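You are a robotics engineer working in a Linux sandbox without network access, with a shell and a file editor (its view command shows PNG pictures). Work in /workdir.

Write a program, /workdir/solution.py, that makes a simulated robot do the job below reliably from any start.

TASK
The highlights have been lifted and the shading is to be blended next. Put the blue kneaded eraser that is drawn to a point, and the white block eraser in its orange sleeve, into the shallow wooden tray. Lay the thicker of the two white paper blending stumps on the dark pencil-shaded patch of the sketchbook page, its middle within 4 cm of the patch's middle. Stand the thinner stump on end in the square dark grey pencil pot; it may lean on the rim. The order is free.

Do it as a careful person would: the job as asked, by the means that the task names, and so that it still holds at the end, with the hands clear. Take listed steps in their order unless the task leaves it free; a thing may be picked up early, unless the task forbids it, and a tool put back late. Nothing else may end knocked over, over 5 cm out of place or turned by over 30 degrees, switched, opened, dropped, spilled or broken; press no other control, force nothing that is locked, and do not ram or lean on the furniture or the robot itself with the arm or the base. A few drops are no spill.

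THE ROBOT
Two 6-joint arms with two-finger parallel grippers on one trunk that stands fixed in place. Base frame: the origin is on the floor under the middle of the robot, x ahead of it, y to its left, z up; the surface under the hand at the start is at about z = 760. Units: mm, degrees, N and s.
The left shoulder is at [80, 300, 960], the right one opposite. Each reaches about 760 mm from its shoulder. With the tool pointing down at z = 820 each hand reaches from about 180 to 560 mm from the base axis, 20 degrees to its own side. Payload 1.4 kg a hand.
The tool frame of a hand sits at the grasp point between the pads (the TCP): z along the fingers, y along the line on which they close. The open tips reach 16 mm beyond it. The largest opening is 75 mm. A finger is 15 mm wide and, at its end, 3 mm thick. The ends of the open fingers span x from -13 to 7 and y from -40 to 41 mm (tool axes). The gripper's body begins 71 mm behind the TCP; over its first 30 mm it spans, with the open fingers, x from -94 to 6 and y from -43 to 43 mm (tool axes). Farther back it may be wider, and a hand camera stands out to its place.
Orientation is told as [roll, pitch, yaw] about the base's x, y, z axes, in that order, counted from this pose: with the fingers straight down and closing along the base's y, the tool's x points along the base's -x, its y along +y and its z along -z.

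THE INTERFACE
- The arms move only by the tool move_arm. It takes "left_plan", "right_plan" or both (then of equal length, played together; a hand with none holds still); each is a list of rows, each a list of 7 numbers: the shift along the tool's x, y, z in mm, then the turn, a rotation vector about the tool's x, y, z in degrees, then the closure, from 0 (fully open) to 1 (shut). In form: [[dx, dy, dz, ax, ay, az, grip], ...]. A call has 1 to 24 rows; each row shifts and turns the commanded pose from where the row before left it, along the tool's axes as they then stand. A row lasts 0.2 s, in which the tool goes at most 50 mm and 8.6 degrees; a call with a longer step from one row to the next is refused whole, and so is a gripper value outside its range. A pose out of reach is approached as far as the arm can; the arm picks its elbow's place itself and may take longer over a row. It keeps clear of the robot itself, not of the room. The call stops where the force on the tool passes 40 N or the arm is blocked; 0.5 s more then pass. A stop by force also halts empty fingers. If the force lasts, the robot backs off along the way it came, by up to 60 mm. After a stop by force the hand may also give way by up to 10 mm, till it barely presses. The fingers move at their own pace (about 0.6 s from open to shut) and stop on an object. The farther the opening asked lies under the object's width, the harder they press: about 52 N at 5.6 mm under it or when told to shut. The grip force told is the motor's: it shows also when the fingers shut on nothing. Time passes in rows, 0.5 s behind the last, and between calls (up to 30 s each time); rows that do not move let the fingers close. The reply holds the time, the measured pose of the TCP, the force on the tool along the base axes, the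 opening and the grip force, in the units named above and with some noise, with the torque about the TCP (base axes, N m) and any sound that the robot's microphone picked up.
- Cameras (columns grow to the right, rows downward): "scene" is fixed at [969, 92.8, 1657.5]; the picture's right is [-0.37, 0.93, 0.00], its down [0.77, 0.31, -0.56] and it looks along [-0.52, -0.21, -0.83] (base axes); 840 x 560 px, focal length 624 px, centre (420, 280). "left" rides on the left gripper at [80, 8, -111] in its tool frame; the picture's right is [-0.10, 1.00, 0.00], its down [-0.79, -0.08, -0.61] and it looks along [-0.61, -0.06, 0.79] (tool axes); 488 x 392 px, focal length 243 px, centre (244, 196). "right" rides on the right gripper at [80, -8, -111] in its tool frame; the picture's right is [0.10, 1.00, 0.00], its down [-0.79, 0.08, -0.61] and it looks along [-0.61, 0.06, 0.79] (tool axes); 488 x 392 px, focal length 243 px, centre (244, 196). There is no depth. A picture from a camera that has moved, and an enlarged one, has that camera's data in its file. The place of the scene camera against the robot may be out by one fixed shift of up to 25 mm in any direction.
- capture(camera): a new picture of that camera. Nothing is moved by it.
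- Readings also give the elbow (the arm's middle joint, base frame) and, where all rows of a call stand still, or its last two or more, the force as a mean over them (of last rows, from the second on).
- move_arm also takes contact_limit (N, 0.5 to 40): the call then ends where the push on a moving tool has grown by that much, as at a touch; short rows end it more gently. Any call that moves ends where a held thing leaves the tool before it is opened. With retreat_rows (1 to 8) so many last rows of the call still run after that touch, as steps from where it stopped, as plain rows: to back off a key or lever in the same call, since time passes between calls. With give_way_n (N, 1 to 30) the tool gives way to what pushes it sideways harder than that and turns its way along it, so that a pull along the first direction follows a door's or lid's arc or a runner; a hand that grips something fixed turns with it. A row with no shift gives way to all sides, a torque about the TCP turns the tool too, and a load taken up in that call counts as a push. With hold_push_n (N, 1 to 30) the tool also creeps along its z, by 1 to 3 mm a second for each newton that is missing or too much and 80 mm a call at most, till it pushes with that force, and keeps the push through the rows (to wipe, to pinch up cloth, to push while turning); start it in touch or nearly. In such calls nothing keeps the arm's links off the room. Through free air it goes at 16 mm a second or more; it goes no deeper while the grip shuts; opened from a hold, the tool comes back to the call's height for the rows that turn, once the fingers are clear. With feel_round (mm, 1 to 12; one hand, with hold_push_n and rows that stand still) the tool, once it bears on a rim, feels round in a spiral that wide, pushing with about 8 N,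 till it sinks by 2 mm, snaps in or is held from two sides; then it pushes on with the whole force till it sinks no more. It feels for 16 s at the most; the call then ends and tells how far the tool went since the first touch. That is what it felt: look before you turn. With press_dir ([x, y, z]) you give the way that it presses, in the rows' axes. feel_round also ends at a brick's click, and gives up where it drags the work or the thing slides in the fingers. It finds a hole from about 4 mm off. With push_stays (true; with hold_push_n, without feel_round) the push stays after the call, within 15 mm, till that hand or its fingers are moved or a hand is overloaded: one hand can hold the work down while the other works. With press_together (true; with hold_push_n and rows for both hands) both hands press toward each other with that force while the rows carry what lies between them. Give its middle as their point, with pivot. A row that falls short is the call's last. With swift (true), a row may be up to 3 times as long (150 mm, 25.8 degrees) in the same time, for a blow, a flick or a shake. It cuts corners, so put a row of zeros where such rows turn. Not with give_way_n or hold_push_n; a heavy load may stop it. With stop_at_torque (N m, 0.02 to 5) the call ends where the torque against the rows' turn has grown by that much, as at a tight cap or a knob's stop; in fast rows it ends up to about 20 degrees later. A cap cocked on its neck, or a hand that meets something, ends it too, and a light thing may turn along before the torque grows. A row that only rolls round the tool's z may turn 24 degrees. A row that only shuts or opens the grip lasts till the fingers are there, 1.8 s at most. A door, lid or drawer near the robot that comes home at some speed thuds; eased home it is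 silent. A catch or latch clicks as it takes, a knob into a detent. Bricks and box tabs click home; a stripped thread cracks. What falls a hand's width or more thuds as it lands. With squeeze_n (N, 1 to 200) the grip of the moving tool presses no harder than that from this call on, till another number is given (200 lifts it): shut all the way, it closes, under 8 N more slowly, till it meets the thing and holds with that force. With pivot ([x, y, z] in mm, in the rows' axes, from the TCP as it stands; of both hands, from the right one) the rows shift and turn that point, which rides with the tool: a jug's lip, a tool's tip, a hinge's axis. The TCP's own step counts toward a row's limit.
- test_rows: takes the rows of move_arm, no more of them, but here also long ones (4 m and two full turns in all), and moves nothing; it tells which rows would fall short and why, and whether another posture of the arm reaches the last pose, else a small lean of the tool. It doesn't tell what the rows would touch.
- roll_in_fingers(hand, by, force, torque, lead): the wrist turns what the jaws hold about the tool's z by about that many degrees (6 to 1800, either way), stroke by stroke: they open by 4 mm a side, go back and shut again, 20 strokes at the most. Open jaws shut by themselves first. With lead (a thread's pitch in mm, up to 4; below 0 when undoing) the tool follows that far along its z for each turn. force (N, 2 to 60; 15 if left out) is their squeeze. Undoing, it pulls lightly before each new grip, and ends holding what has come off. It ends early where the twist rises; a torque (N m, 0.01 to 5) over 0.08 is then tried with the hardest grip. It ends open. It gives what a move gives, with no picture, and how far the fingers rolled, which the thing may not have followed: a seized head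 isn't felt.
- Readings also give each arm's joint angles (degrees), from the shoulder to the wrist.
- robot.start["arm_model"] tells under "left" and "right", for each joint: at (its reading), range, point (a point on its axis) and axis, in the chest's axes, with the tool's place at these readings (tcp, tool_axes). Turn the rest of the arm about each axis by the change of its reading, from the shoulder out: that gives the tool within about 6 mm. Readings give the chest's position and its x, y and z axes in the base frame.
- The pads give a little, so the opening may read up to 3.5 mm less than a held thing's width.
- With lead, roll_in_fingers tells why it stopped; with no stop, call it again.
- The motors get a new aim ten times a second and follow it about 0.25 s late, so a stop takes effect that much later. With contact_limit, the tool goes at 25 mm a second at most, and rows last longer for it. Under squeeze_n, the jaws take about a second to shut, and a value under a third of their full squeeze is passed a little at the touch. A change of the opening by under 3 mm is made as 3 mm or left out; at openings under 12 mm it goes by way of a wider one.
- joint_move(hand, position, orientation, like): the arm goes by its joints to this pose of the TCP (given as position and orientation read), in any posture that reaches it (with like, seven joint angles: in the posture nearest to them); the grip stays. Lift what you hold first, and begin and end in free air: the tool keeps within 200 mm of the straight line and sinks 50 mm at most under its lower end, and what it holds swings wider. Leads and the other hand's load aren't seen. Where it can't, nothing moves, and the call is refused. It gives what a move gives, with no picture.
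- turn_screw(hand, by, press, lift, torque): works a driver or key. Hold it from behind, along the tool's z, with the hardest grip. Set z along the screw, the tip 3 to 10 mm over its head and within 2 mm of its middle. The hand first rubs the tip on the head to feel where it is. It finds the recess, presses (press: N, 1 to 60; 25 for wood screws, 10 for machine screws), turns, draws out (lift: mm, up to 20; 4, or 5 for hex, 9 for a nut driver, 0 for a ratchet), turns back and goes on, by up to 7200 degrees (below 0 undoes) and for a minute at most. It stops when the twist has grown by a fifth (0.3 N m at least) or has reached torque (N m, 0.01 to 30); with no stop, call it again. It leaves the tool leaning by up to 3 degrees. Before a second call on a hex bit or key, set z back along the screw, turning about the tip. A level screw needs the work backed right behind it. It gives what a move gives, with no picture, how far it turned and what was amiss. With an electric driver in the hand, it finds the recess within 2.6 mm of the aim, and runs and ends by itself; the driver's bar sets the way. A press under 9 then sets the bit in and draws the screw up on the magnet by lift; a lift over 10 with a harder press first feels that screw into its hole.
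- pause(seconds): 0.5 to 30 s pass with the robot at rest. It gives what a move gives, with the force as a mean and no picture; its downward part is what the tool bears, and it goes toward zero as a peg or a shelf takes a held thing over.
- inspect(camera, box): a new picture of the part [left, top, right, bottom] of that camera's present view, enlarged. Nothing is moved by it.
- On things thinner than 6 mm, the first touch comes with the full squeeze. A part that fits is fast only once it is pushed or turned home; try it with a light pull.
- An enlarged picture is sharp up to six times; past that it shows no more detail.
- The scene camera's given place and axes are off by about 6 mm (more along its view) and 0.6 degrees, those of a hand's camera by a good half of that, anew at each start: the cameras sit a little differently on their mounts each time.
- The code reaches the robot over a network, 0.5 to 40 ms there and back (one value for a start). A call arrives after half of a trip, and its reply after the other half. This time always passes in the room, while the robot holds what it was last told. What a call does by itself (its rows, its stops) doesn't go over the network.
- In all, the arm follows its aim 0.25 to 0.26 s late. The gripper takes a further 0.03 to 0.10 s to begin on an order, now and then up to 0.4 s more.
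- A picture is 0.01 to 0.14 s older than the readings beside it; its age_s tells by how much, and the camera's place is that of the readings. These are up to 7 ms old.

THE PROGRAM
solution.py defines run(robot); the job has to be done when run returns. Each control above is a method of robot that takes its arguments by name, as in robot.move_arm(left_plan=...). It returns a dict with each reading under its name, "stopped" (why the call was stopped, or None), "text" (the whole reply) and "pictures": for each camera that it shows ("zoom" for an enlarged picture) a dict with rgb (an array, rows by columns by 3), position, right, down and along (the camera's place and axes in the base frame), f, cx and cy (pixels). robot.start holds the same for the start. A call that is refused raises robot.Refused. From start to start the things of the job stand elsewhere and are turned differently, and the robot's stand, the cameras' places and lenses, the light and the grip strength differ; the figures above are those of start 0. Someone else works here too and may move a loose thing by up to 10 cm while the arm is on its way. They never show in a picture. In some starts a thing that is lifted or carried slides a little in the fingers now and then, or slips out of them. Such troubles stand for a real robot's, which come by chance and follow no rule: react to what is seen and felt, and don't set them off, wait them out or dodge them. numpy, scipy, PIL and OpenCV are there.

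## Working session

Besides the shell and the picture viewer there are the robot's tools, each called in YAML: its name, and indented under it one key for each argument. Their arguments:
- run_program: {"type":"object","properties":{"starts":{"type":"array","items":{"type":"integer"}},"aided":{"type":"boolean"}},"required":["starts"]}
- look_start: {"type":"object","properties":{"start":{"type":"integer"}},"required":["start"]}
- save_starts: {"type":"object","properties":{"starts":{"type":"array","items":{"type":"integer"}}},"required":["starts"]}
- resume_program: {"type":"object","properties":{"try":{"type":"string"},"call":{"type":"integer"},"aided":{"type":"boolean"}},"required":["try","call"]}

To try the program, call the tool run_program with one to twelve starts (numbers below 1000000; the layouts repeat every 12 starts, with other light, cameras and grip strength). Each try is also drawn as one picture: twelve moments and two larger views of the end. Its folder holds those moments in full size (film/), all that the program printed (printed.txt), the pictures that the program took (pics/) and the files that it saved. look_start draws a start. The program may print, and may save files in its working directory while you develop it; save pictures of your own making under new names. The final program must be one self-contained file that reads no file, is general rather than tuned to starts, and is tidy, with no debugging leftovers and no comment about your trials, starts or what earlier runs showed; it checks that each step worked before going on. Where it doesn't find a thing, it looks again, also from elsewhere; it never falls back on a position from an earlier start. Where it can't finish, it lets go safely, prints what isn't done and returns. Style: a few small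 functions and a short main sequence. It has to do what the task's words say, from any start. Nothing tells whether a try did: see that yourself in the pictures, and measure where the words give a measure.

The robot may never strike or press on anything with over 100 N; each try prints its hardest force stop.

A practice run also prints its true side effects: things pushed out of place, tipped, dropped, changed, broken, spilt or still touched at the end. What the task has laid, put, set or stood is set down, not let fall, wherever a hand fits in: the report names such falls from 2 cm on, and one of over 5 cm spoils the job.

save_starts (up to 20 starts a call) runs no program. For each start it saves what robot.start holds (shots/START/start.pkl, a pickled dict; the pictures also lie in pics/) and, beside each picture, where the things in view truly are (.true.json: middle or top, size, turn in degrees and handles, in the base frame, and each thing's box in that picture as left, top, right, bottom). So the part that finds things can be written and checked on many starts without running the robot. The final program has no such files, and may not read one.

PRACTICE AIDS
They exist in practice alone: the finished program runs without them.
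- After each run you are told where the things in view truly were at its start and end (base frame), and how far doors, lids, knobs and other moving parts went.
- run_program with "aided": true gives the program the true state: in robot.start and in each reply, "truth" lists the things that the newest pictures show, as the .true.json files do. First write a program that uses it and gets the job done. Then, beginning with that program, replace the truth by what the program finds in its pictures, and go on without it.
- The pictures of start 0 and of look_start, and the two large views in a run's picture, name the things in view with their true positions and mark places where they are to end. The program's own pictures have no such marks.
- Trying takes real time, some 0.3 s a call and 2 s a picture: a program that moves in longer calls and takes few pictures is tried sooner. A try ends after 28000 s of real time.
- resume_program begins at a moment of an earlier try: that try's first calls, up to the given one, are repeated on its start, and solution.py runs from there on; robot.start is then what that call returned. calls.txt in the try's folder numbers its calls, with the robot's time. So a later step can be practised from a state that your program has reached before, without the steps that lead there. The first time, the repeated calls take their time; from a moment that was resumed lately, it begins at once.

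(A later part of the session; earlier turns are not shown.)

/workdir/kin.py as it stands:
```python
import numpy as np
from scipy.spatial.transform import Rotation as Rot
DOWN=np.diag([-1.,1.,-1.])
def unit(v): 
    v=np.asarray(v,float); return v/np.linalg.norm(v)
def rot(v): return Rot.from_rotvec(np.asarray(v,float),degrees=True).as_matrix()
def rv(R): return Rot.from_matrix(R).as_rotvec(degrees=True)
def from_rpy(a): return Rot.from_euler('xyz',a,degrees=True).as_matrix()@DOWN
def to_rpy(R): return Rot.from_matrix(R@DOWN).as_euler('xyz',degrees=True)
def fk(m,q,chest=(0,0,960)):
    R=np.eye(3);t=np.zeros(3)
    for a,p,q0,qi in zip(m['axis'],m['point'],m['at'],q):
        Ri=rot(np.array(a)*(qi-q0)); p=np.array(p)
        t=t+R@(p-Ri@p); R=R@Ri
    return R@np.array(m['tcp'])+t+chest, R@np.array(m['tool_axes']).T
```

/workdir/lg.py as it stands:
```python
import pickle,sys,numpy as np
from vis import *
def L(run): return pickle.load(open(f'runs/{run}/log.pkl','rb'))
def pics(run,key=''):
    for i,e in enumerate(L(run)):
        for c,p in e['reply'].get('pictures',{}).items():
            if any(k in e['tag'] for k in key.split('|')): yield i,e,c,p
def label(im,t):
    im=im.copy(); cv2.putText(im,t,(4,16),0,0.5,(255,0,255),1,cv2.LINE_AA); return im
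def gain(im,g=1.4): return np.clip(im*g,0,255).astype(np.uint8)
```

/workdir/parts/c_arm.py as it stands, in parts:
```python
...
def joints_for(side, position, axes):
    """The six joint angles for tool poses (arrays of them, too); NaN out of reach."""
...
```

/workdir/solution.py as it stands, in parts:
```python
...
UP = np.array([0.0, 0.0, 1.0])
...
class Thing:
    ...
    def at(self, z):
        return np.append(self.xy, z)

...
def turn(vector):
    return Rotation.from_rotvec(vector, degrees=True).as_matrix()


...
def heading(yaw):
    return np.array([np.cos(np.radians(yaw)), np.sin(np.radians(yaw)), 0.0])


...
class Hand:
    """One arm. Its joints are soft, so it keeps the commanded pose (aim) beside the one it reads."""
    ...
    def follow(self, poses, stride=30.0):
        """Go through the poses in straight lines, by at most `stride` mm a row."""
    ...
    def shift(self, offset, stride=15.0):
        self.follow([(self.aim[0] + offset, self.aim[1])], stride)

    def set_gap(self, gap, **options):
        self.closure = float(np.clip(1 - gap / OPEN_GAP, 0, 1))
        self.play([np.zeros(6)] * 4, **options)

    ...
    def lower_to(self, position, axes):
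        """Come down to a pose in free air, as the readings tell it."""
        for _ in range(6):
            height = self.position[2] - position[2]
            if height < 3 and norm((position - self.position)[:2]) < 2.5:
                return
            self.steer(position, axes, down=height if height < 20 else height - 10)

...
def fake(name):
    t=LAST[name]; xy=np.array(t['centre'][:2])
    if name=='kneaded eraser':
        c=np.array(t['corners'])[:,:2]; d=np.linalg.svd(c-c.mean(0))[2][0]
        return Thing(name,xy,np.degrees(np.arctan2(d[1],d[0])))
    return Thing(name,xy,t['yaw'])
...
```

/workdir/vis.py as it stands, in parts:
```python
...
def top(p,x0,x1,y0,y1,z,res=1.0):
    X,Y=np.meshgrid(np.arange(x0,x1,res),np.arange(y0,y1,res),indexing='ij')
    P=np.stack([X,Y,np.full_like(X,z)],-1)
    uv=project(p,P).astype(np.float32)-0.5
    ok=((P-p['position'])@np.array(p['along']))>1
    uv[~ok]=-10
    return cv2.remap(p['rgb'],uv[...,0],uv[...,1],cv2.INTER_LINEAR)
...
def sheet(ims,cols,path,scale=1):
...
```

View /workdir/v/a.png

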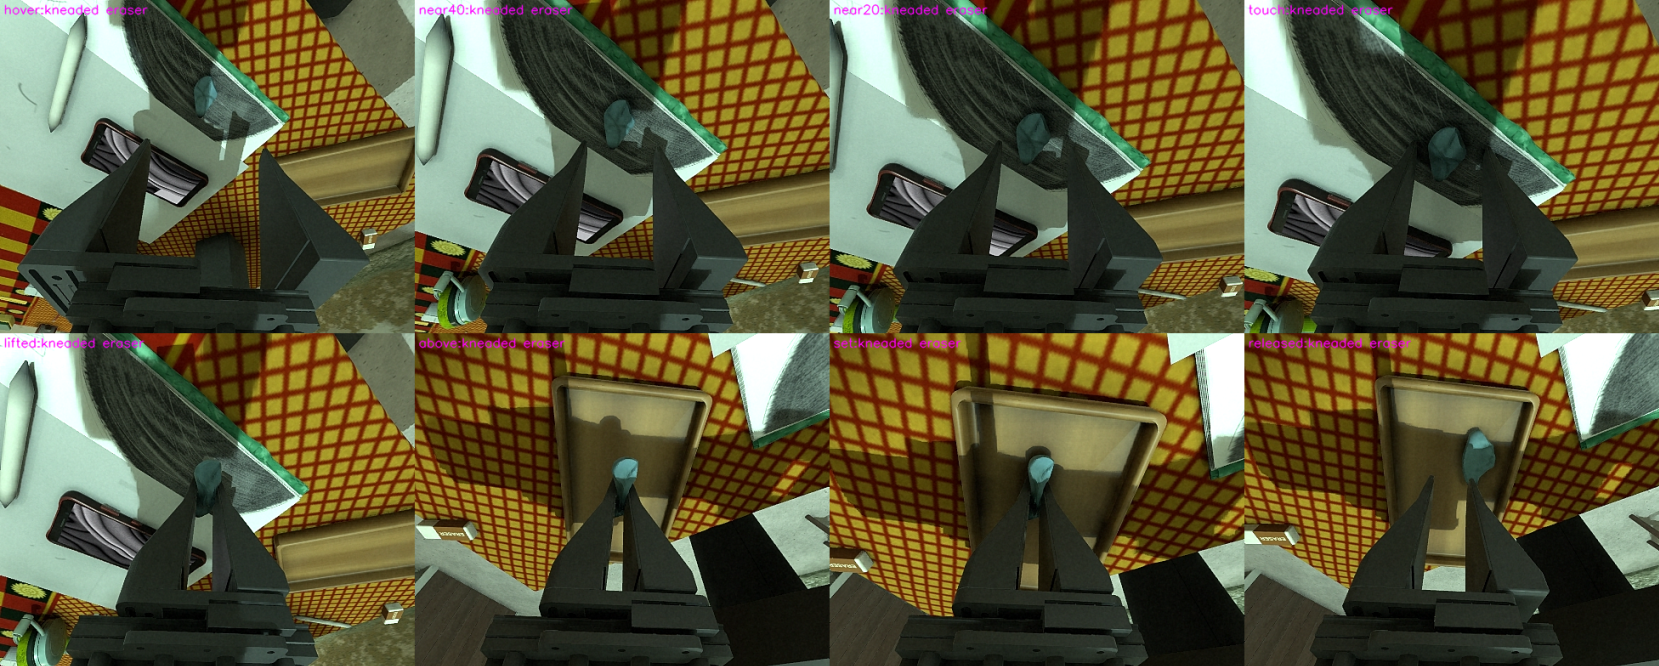

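View /workdir/v/b.png

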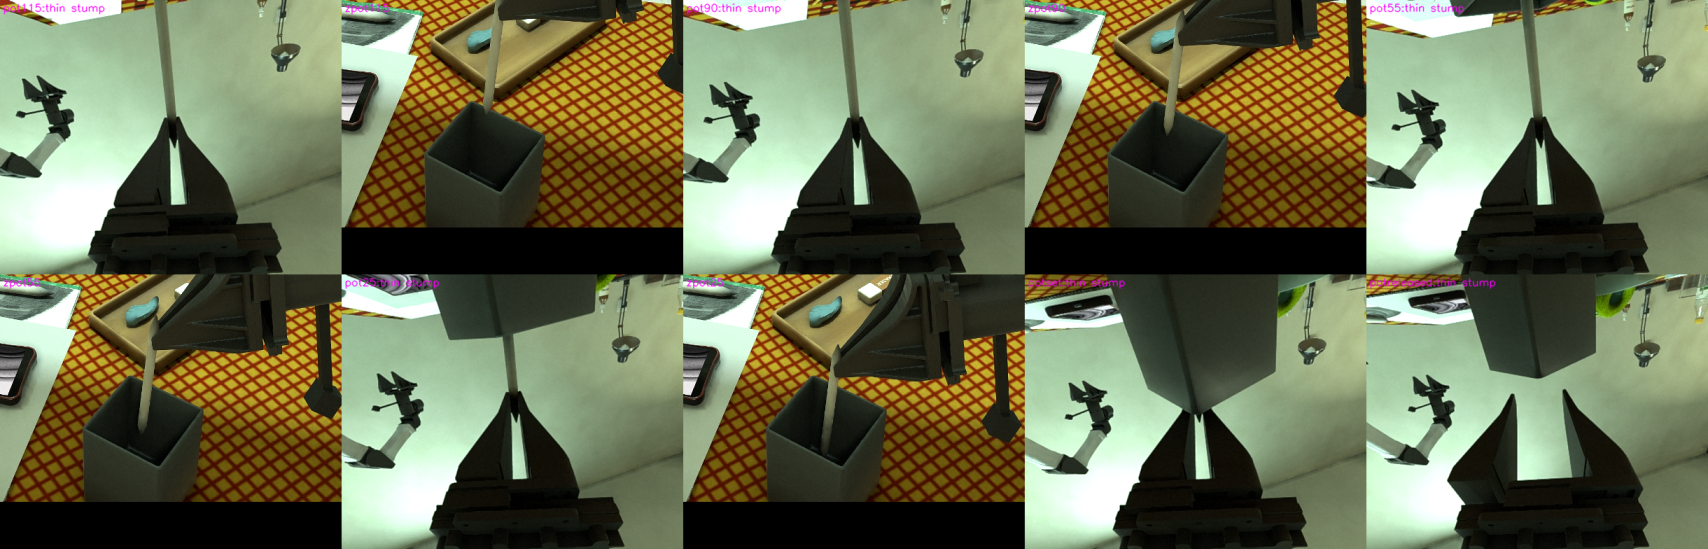

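```bash
cd /workdir; sed -n '172,178p' runs/005_start3/calls.txt | cut -c1-150; cat > exp_pot.py <<'E'
def stump_state(robot):
    robot.capture(camera='scene'); t=LAST['thin stump']; c=np.array(t['centre']); 
    return c,t
def main(robot):
    h=Hand(robot,'left'); h.closure=1.0
    c,t=stump_state(robot); pot=fake('pot'); print(t,pot)
    # foot in tool axes, from truth
    d=np.array([np.cos(np.radians(-28)),np.sin(np.radians(-28)),0])*np.sin(np.radians(4))*SG+UP*np.cos(np.radians(4))
    foot=(c-65*d-h.position)@h.axes; dt=d@h.axes
    corner=heading(pot.yaw+CORNER)
    want=UP*np.cos(np.radians(TILT))+corner*np.sin(np.radians(TILT))
    R=turn(np.degrees(np.cross(d,want)))@h.axes
    target=pot.at(763)+OFF*corner
    p=target-R@foot
    h.follow([(p+25*UP,R)],5)
    h.lower_to(p+DROP*UP,R)
    print(stump_state(robot)[1],LAST['pot'])
    h.set_gap(14); print(stump_state(robot)[1],LAST['pot'])
    h.set_gap(24); print(stump_state(robot)[1],LAST['pot'])
    h.shift(70*UP,8); print(stump_state(robot)[1],LAST['pot'])
    for i in range(3):
        robot.pause(seconds=10); print(stump_state(robot)[1],LAST['pot'])
E
cat > mk_exp.sh <<'E'
(cat parts/{a_head,c_arm,d_plan,e_hand,x_aided,x_fake}.py $1; echo "$2") > solution.py
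E
bash mk_exp.sh exp_pot.py "SG,CORNER,TILT,OFF,DROP=1,-45,15,10,3"
```

```text
172 190.2 s move_arm
173 190.9 s move_arm
174 190.9 s capture
175 190.9 s inspect
176 191.7 s move_arm
177 192.4 s move_arm
178 193.1 s move_arm
```

resume_program:
  try: "005_start3"
  call: 175
  aided: true

```text
start 3: the program ran to its end; ended at 232 s after 17 calls; force stops 0; side effects: none; picture: runs/006_start3/film.png
truly, at the start (base frame, mm): pointed kneaded eraser middle [384.0, -145.0, 772.0]; wooden tool tray middle [370.0, 74.0, 769.0], turned -37.0 degrees; white block eraser middle [428.0, 275.0, 766.0], turned 58.0 degrees; thick blending stump middle [460.0, -270.0, 771.0], turned -180.0 degrees; sketchbook middle [499.0, -264.0, 763.0], turned 179.0 degrees; thin blending stump middle [519.0, 221.0, 764.0], turned -73.0 degrees; pencil pot middle [628.0, 69.0, 809.0], turned -22.0 degrees; phone volume key middle [477.0, -188.0, 771.0], slid to -0.0 (shut 0.0, open 1.0); thin paper sheet middle [555.0, -260.0, 765.0], its own corners [[709.0, -54.0, 764.0], [432.0, -35.0, 765.0], [401.0, -472.0, 765.0], [680.0, -464.0, 765.0]], 100% lying open; mobile phone middle [516.0, -149.0, 771.0], turned 179.0 degrees; plain wooden pencil middle [724.0, -389.0, 763.0], turned 85.0 degrees; yellow pencil middle [680.0, -548.0, 764.0], turned -108.0 degrees; dark green pencil middle [701.0, -535.0, 764.0], turned -102.0 degrees; sketchbook cover middle [482.0, -694.0, 763.0], turned to 0.0 degrees (shut 180.0, open 0.0)
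truly, at the end (base frame, mm): pointed kneaded eraser middle [391.0, 32.0, 770.0]; wooden tool tray middle [370.0, 74.0, 769.0], turned -37.0 degrees; white block eraser middle [335.0, 92.0, 770.0], turned -38.0 degrees; thick blending stump middle [379.0, -146.0, 771.0], turned -91.0 degrees; sketchbook middle [499.0, -264.0, 763.0], turned 179.0 degrees; thin blending stump middle [638.0, 39.0, 827.0], turned 73.0 degrees; pencil pot middle [628.0, 69.0, 809.0], turned -22.0 degrees; plain ear cup middle [799.0, -80.0, 801.0], turned to 0.0 degrees (shut 0.0, open 95.0); mobile phone middle [516.0, -149.0, 771.0], turned 179.0 degrees; folding headphones middle [812.0, -118.0, 784.0], turned -180.0 degrees; keyed ear cup middle [821.0, -172.0, 800.0], turned to 0.0 degrees (shut 0.0, open 95.0); sketchbook cover middle [482.0, -694.0, 763.0], turned to -0.0 degrees (shut 180.0, open 0.0); thin paper sheet middle [555.0, -260.0, 765.0], its own corners [[709.0, -55.0, 764.0], [432.0, -35.0, 765.0], [401.0, -472.0, 765.0], [680.0, -464.0, 765.0]], 100% lying open
truly, parts that move: phone volume key slides from 0 (shut) to 1 (open) mm: -0 at the start, -0 to -0 on the way, -0 at the end; sketchbook cover turns from 180 (shut) to 0 (open) degrees: 0 at the start, 0 to 0 on the way, -0 at the end; plain ear cup turns from 0 (shut) to 95 (open) degrees: 0 at the start, 0 to 0 on the way, 0 at the end; keyed ear cup turns from 0 (shut) to 95 (open) degrees: 0 at the start, 0 to 0 on the way, 0 at the end
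{'centre': [621.0, 71.0, 869.0], 'yaw': -28.0, 'tilt': 94, 'foot_top_z': [804.0, 934.0]} Thing(name='pot', xy=array([628.,  69.]), yaw=-22.0, score=0.0)
{'centre': [640.0, 45.0, 829.0], 'yaw': 72.0, 'tilt': 83, 'foot_top_z': [764.0, 894.0]} {'centre': [628.0, 69.0, 809.0], 'yaw': -22.0, 'tilt': 0, 'foot_top_z': [760.0, 858.0]}
{'centre': [638.0, 39.0, 827.0], 'yaw': 73.0, 'tilt': 78, 'foot_top_z': [763.0, 891.0]} {'centre': [628.0, 69.0, 809.0], 'yaw': -22.0, 'tilt': 0, 'foot_top_z': [760.0, 858.0]}
{'centre': [638.0, 39.0, 827.0], 'yaw': 73.0, 'tilt': 78, 'foot_top_z': [763.0, 891.0]} {'centre': [628.0, 69.0, 809.0], 'yaw': -22.0, 'tilt': 0, 'foot_top_z': [760.0, 858.0]}
{'centre': [638.0, 39.0, 827.0], 'yaw': 73.0, 'tilt': 78, 'foot_top_z': [763.0, 891.0]} {'centre': [628.0, 69.0, 809.0], 'yaw': -22.0, 'tilt': 0, 'foot_top_z': [760.0, 858.0]}
{'centre': [638.0, 39.0, 827.0], 'yaw': 73.0, 'tilt': 78, 'foot_top_z': [763.0, 891.0]} {'centre': [628.0, 69.0, 809.0], 'yaw': -22.0, 'tilt': 0, 'foot_top_z': [760.0, 858.0]}
{'centre': [638.0, 39.0, 827.0], 'yaw': 73.0, 'tilt': 78, 'foot_top_z': [763.0, 891.0]} {'centre': [628.0, 69.0, 809.0], 'yaw': -22.0, 'tilt': 0, 'foot_top_z': [760.0, 858.0]}
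{'centre': [638.0, 39.0, 827.0], 'yaw': 73.0, 'tilt': 78, 'foot_top_z': [763.0, 891.0]} {'centre': [628.0, 69.0, 809.0], 'yaw': -22.0, 'tilt': 0, 'foot_top_z': [760.0, 858.0]}
```

```bash
cd /workdir; sed -i 's/for i in range(3):/for i in range(1):/; s/print(stump_state(robot)\[1\],LAST\[.pot.\])/print(list(stump_state(robot)[1].values()),LAST["pot"]["centre"])/g' exp_pot.py; bash mk_exp.sh exp_pot.py "SG,CORNER,TILT,OFF,DROP=-1,-45,4,0,3"
```

```text
(no output)
```

resume_program:
  try: "005_start3"
  call: 175
  aided: true

```text
start 3: the program ran to its end; ended at 210 s after 13 calls; force stops 0; side effects: none; picture: runs/007_start3/film.png
truly, at the start (base frame, mm): pointed kneaded eraser middle [384.0, -145.0, 772.0]; wooden tool tray middle [370.0, 74.0, 769.0], turned -37.0 degrees; white block eraser middle [428.0, 275.0, 766.0], turned 58.0 degrees; thick blending stump middle [460.0, -270.0, 771.0], turned -180.0 degrees; sketchbook middle [499.0, -264.0, 763.0], turned 179.0 degrees; thin blending stump middle [519.0, 221.0, 764.0], turned -73.0 degrees; pencil pot middle [628.0, 69.0, 809.0], turned -22.0 degrees; phone volume key middle [477.0, -188.0, 771.0], slid to -0.0 (shut 0.0, open 1.0); thin paper sheet middle [555.0, -260.0, 765.0], its own corners [[709.0, -54.0, 764.0], [432.0, -35.0, 765.0], [401.0, -472.0, 765.0], [680.0, -464.0, 765.0]], 100% lying open; mobile phone middle [516.0, -149.0, 771.0], turned 179.0 degrees; plain wooden pencil middle [724.0, -389.0, 763.0], turned 85.0 degrees; yellow pencil middle [680.0, -548.0, 764.0], turned -108.0 degrees; dark green pencil middle [701.0, -535.0, 764.0], turned -102.0 degrees; sketchbook cover middle [482.0, -694.0, 763.0], turned to 0.0 degrees (shut 180.0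, open 0.0)
truly, at the end (base frame, mm): pointed kneaded eraser middle [391.0, 32.0, 770.0]; wooden tool tray middle [370.0, 74.0, 769.0], turned -37.0 degrees; white block eraser middle [335.0, 92.0, 770.0], turned -38.0 degrees; thick blending stump middle [379.0, -146.0, 771.0], turned -91.0 degrees; sketchbook middle [499.0, -264.0, 763.0], turned 179.0 degrees; thin blending stump middle [639.0, 43.0, 823.0], turned 112.0 degrees; pencil pot middle [628.0, 69.0, 809.0], turned -23.0 degrees; plain ear cup middle [799.0, -80.0, 801.0], turned to 0.0 degrees (shut 0.0, open 95.0); mobile phone middle [516.0, -149.0, 771.0], turned 179.0 degrees; sketchbook cover middle [482.0, -694.0, 763.0], turned to -0.0 degrees (shut 180.0, open 0.0); thin paper sheet middle [555.0, -260.0, 765.0], its own corners [[709.0, -55.0, 764.0], [432.0, -35.0, 765.0], [401.0, -472.0, 765.0], [680.0, -464.0, 765.0]], 100% lying open
truly, parts that move: phone volume key slides from 0 (shut) to 1 (open) mm: -0 at the start, -0 to -0 on the way, -0 at the end; sketchbook cover turns from 180 (shut) to 0 (open) degrees: 0 at the start, 0 to 0 on the way, -0 at the end; plain ear cup turns from 0 (shut) to 95 (open) degrees: 0 at the start, 0 to 0 on the way, 0 at the end
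{'centre': [621.0, 71.0, 869.0], 'yaw': -28.0, 'tilt': 94, 'foot_top_z': [804.0, 934.0]} Thing(name='pot', xy=array([628.,  69.]), yaw=-22.0, score=0.0)
[[630.0, 66.0, 829.0], 100.0, 88, [764.0, 894.0]] [628.0, 69.0, 809.0]
[[639.0, 43.0, 823.0], 112.0, 65, [762.0, 884.0]] [628.0, 69.0, 809.0]
[[639.0, 43.0, 823.0], 112.0, 65, [762.0, 884.0]] [628.0, 69.0, 809.0]
[[639.0, 43.0, 823.0], 112.0, 65, [762.0, 884.0]] [628.0, 69.0, 809.0]
[[639.0, 43.0, 823.0], 112.0, 65, [762.0, 884.0]] [628.0, 69.0, 809.0]
```

```bash
cd /workdir
python3 -c "
from lg import *
ims=[]
for i,e,c,p in pics('005_start4','kneaded|thick'):
    ims.append(label(gain(p['rgb']),e['tag']))
sheet(ims,5,'v/a.png',0.7)
for e in L('005_start4')[-24:]:
    r=e['reply']
    if 'right_position' in r: print(r['right_position'],r['right_orientation'],r['right_force'],r['right_joint angles'][1:5],np.round(e['args']['right_plan'][0],1))
print(L('005_start4')[-1]['truth']['thick stump'])
"
```

```text
[590.0, -21.6, 864.8] [0.1, -40.1, -1.8] [1.7, 0.9, -0.3] [57.2, 0.0, 51.6, 36.0] [0.  0.  0.  0.  0.  0.  0.5]
[631.6, -19.0, 838.4] [0.9, -41.5, -2.8] [-11.1, -7.1, 1.0] [73.2, 0.0, 27.3, 42.4] [-2.3  0.  11.9  0.   0.   0.   0.5]
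[623.2, -25.1, 802.5] [-0.8, -39.4, -1.6] [13.1, 8.4, -1.0] [72.6, 0.0, 35.5, 37.2] [ 6.8 -1.7  6.   0.   0.   0.   0.5]
[634.7, -20.4, 845.2] [1.4, -42.1, -3.1] [-11.1, -6.4, 0.4] [72.8, 0.0, 26.8, 42.5] [-7.3  0.9 -5.6  0.   0.   0.   0.5]
[623.0, -26.5, 810.5] [-1.8, -38.1, -1.0] [8.0, 5.6, -1.3] [75.7, 0.0, 26.9, 44.1] [ 6.7 -1.1  4.   0.2  0.7 -0.3  0.5]
[626.3, -24.7, 815.9] [-0.7, -38.9, -1.4] [-8.0, -4.2, -1.0] [75.2, 0.0, 27.2, 43.2] [-9.4  2.8 -5.3 -0.8 -1.3  0.6  0.5]
[635.9, -18.8, 845.8] [1.6, -41.8, -2.9] [-6.5, -4.1, 1.7] [75.6, 0.0, 20.9, 45.6] [-4.1  1.4 -2.5  0.   0.   0.   0.5]
[624.8, -24.1, 814.9] [-0.7, -38.9, -1.3] [11.6, 6.0, -1.5] [74.4, 0.0, 28.9, 42.3] [ 7.2 -1.8  3.9  0.4  0.6 -0.2  0.5]
[628.1, -23.2, 809.2] [-0.3, -39.4, -1.6] [-9.8, -6.3, 0.7] [75.2, 0.0, 28.9, 40.9] [3.4 0.5 6.5 0.  0.  0.  0.5]
[627.9, -23.6, 798.9] [-0.5, -39.1, -1.5] [6.7, 5.7, -0.2] [75.8, 0.0, 29.8, 39.7] [5.4 0.2 6.9 0.  0.  0.  0.5]
[626.9, -24.0, 792.0] [-0.6, -38.9, -1.4] [8.6, 5.8, -0.2] [76.1, 0.0, 30.7, 38.7] [2.5 0.  3.1 0.  0.  0.  0.5]
[627.2, -23.8, 791.5] [-0.5, -39.0, -1.5] [-3.5, -1.6, 1.0] [76.0, 0.0, 30.9, 38.4] [2.5 0.  3.1 0.  0.  0.  0.5]
[628.9, -21.7, 791.5] [-0.2, -39.5, -1.6] [7.8, 5.1, 3.2] [76.4, 0.0, 30.5, 37.9] [2.5 0.  3.1 0.  0.  0.  0.5]
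[629.6, -22.4, 792.0] [-0.1, -39.5, -1.7] [8.0, 4.7, 1.8] [76.3, 0.0, 30.6, 37.9] [-3.7 -0.1 -4.7  0.   0.   0.   0.5]
[628.3, -22.2, 791.8] [-0.1, -39.3, -1.6] [-5.0, -2.7, 0.0] [76.1, 0.0, 31.1, 37.9] [0. 0. 0. 0. 0. 0. 1.]
[628.3, -22.2, 791.8] [-0.1, -39.3, -1.6] [-4.1, -2.3, -0.2] [76.1, 0.0, 31.1, 37.9] [0. 0. 0. 0. 0. 0. 1.]
[624.2, -24.9, 836.7] [-0.6, -38.6, -1.3] [-6.5, -4.1, 1.3] [76.1, 0.0, 20.5, 49.2] [-7.8 -0.1 -9.8  0.   0.   0.   1. ]Traceback (most recent call last):
  File "<string>", line 9, in <module>
    if 'right_position' in r: print(r['right_position'],r['right_orientation'],r['right_force'],r['right_joint angles'][1:5],np.round(e['args']['right_plan'][0],1))
                                                                                                                                      ~~~~~~~~~^^^^^^^^^^^^^^
KeyError: 'right_plan'
```

View /workdir/v/a.png

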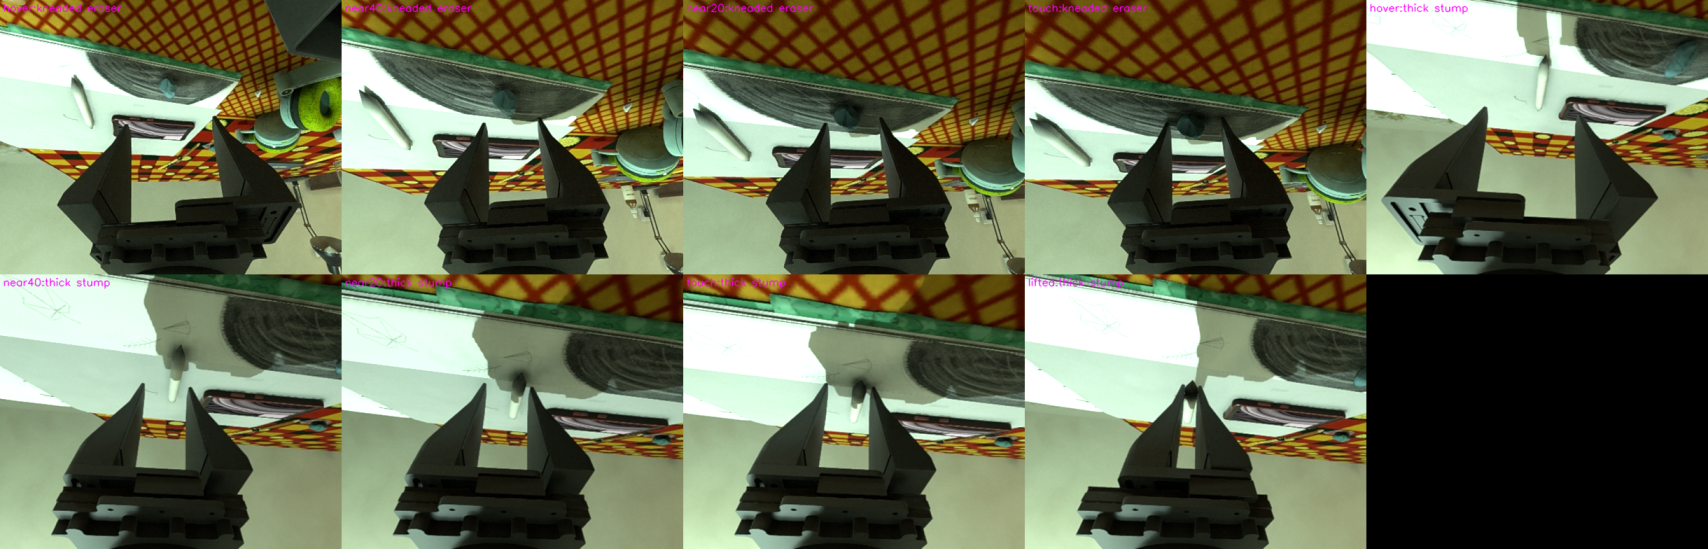

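```bash
cd /workdir; cat > t_fric.py <<'E'
exec(''.join(open(f'parts/{n}.py').read() for n in ('a_head','c_arm')))
from lg import *
import kin,sys
def series(run,h):
    Lg=L(run); r=Lg[0]['reply']; p=np.array(r[h+'_position']); R=kin.from_rpy(r[h+'_orientation'])
    out=[]
    for e in Lg[1:]:
        if h+'_plan' in e['args']:
            for row in e['args'][h+'_plan']:
                p=p+R@row[:3]; R=R@turn(row[3:6])
            r=e['reply']
            q=joints_for(h,np.array(r[h+'_position']),kin.from_rpy(r[h+'_orientation']))
            out.append((joints_for(h,p,R),q))
    return np.array(out)
if __name__=='__main__':
  ims=[]
  for run in sys.argv[1:]:
    for h in ('left','right'):
        S=series(run,h); S=S[~np.isnan(S).any((1,2))]
        lag=(S[:,0]-S[:,1])[1:]; d=np.diff(S[:,1],axis=0)
        print(run,h,len(S))
        for j in range(6):
            a=lag[d[:,j]>0.3,j]; b=lag[d[:,j]<-0.3,j]
            print('  j',j+1,'up %.2f+-%.2f (%d) down %.2f+-%.2f (%d)'%(a.mean(),a.std(),len(a),b.mean(),b.std(),len(b)),'half %.2f'%((a.mean()-b.mean())/2))
E
python3 t_fric.py 005_start0 005_start3 005_start4 2>/dev/null; python3 - <<'E'
from t_fric import *
np.set_printoptions(precision=2,suppress=True,linewidth=150)
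S=series('005_start4','right')
for c,q in S[-18:]: print(c,c-q)
E
```

```text
005_start0 left 114
  j 1 up 0.15+-0.17 (10) down 0.09+-0.12 (6) half 0.03
  j 2 up 0.81+-0.32 (49) down -0.48+-0.59 (17) half 0.64
  j 3 up 0.06+-0.46 (40) down -0.86+-0.46 (19) half 0.46
  j 4 up 0.53+-0.31 (17) down -0.42+-0.46 (71) half 0.47
  j 5 up 0.12+-0.47 (7) down -0.01+-0.20 (5) half 0.06
  j 6 up 0.29+-0.16 (5) down -0.08+-0.11 (8) half 0.19
005_start0 right 65
  j 1 up 0.26+-0.14 (5) down -0.28+-0.12 (4) half 0.27
  j 2 up 0.55+-0.19 (29) down -0.86+-0.25 (8) half 0.71
  j 3 up 0.32+-0.24 (22) down -0.40+-0.27 (9) half 0.36
  j 4 up -0.14+-0.74 (11) down -0.26+-0.25 (35) half 0.06
  j 5 up -0.09+-0.25 (2) down 0.30+-0.25 (3) half -0.19
  j 6 up 0.41+-0.06 (4) down -0.34+-0.15 (5) half 0.37
005_start3 left 81
  j 1 up 0.18+-0.15 (6) down -0.06+-0.09 (6) half 0.12
  j 2 up 0.73+-0.14 (44) down -0.67+-0.28 (10) half 0.70
  j 3 up 0.36+-0.50 (27) down -0.33+-0.21 (10) half 0.34
  j 4 up 0.03+-0.32 (10) down -0.79+-0.59 (50) half 0.41
  j 5 up 0.46+-0.14 (2) down -0.24+-0.33 (8) half 0.35
  j 6 up 0.25+-0.30 (6) down -0.20+-0.22 (5) half 0.22
005_start3 right 69
  j 1 up 0.20+-0.10 (5) down -0.12+-0.20 (4) half 0.16
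  j 2 up 0.55+-0.32 (29) down -0.87+-0.11 (9) half 0.71
  j 3 up 0.10+-0.40 (23) down -0.23+-0.27 (9) half 0.17
  j 4 up 0.16+-0.25 (10) down -0.28+-0.35 (39) half 0.22
  j 5 up -0.09+-0.18 (4) down 0.37+-0.22 (3) half -0.23
  j 6 up 0.38+-0.18 (6) down -0.04+-0.09 (3) half 0.21
005_start4 left 24
  j 1 up 0.08+-0.06 (2) down 0.00+-0.10 (3) half 0.04
  j 2 up 1.01+-0.22 (5) down -0.77+-0.16 (4) half 0.89
  j 3 up -0.36+-0.46 (9) down -0.96+-0.59 (7) half 0.30
  j 4 up 0.65+-0.26 (6) down 0.08+-0.14 (11) half 0.29
  j 5 up -0.06+-0.52 (3) down -0.30+-0.16 (4) half 0.12
  j 6 up 0.17+-0.13 (2) down -0.26+-0.07 (3) half 0.22
005_start4 right 55
  j 1 up 0.12+-0.14 (4) down -0.18+-0.09 (6) half 0.15
  j 2 up 0.56+-0.48 (27) down -0.70+-0.68 (10) half 0.63
  j 3 up 0.23+-0.54 (20) down -0.01+-0.92 (12) half 0.12
  j 4 up 0.09+-0.67 (12) down -0.23+-0.34 (30) half 0.16
  j 5 up 0.25+-0.15 (3) down -0.18+-0.27 (3) half 0.21
  j 6 up 0.29+-0.13 (6) down -0.34+-0.16 (4) half 0.32
[ 31.55  57.77  51.36  35.9  110.81  26.93] [-0.02  0.58 -0.27 -0.11  0.15  0.21]
[ 29.46  73.82  27.06  43.52 109.6   25.11] [-0.27  0.64 -0.2   1.1  -0.46 -0.27]
[ 29.31  71.12  36.53  36.71 109.51  24.98] [-0.29 -1.41  0.84 -0.34 -0.4  -0.21]
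[ 29.26  74.13  26.44  43.78 109.48  24.94] [-0.19  1.31 -0.32  1.29 -0.39 -0.18]
[ 29.27  74.29  28.77  42.92 109.3   24.93] [-0.21 -1.62  2.29 -1.44 -0.57 -0.19]
[ 29.26  73.33  29.09  41.93 109.11  24.93] [-0.1  -1.9   2.06 -1.39 -0.26 -0.02]
[ 29.3   75.58  23.51  45.26 109.13  24.97] [-0.11 -0.15  2.86 -0.56 -0.29 -0.02]
[ 29.34  73.93  29.71  42.26 109.26  25.06] [-0.14 -0.35  0.53  0.13 -0.12  0.09]
[ 29.28  76.3   28.22  41.36 109.22  25.  ] [-0.12  1.12 -0.67  0.45 -0.13  0.06]
[ 29.28  76.63  29.54  39.72 109.23  25.01] [-0.08  0.55  0.25 -0.25 -0.1   0.06]
[ 29.28  76.78  30.15  38.96 109.23  25.01] [-0.08  0.73 -0.66  0.29 -0.05  0.07]
[ 29.28  76.96  30.68  38.24 109.23  25.01] [-0.08  0.94 -0.35 -0.13 -0.06  0.02]
[ 29.28  77.18  31.16  37.55 109.23  25.01] [-0.19  0.84  0.53 -0.35 -0.12  0.04]
[ 29.28  76.87  30.42  38.6  109.23  25.01] [-0.08  0.45  0.06  0.56 -0.02  0.07]
[ 29.28  76.87  30.42  38.6  109.23  25.01] [-0.12  0.79 -0.59  0.69  0.09  0.05]
[ 29.28  76.87  30.42  38.6  109.23  25.01] [-0.12  0.79 -0.59  0.69  0.09  0.05]
[ 29.28    nan    nan    nan 109.23  25.01] [-0.08   nan   nan   nan  0.13  0.06]
[ 29.28    nan    nan    nan 109.23  25.01] [-0.11   nan   nan   nan  0.07  0.01]
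```

```bash
cd /workdir; python3 -c "
from lg import *
for run in ('005_start0','005_start3'):
    print([(e['reply']['right_finger_gap'],e['reply']['right_grip_force'],int(e['reply']['right_position'][2])) for e in L(run)[21:48] if 'right_position' in e['reply']])
ims=[]
for run in ('005_start0','005_start3'):
  for i,e,c,p in pics(run,'hover:kneaded|near20:kneaded'):
    x,y,_=e['truth']['kneaded eraser']['centre']
    im=gain(top(p,x-40,x+40,y-40,y+40,773,0.2),2.2); cv2.drawMarker(im,(200,200),(255,0,255),0,10); ims.append(im)
sheet(ims,4,'v/a.png')
"
```

```text
[(15.0, 6.1, 780), (14.7, 4.3, 780), (12.2, 8.8, 818), (11.5, 4.2, 829), (11.3, 4.5, 814), (11.3, 4.1, 800), (11.3, 4.3, 795), (11.3, 3.4, 792), (11.3, 4.4, 787), (11.3, 4.2, 784), (11.3, 4.3, 783), (11.3, 4.5, 782), (11.3, 4.1, 781), (11.3, 4.6, 781), (11.3, 3.7, 781), (27.1, 0.0, 781), (27.4, 0.1, 829), (75.0, 0.1, 949), (75.0, 0.2, 977), (75.0, 0.1, 978), (75.0, 0.1, 978)]
[(46.1, 0.2, 781), (14.8, 5.6, 781), (14.6, 3.6, 781), (11.7, 8.0, 818), (11.0, 4.1, 829), (6.1, 41.1, 827), (7.4, 8.6, 817), (7.4, 8.1, 801), (7.2, 7.7, 796), (7.2, 7.6, 792), (7.2, 7.6, 788), (7.2, 7.6, 785), (7.2, 7.8, 784), (7.2, 7.1, 783), (7.4, 8.3, 782), (7.4, 7.8, 782), (7.4, 8.2, 781), (7.4, 7.9, 781), (23.2, 0.0, 779), (23.2, 0.0, 824), (74.5, 0.1, 939)]
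```

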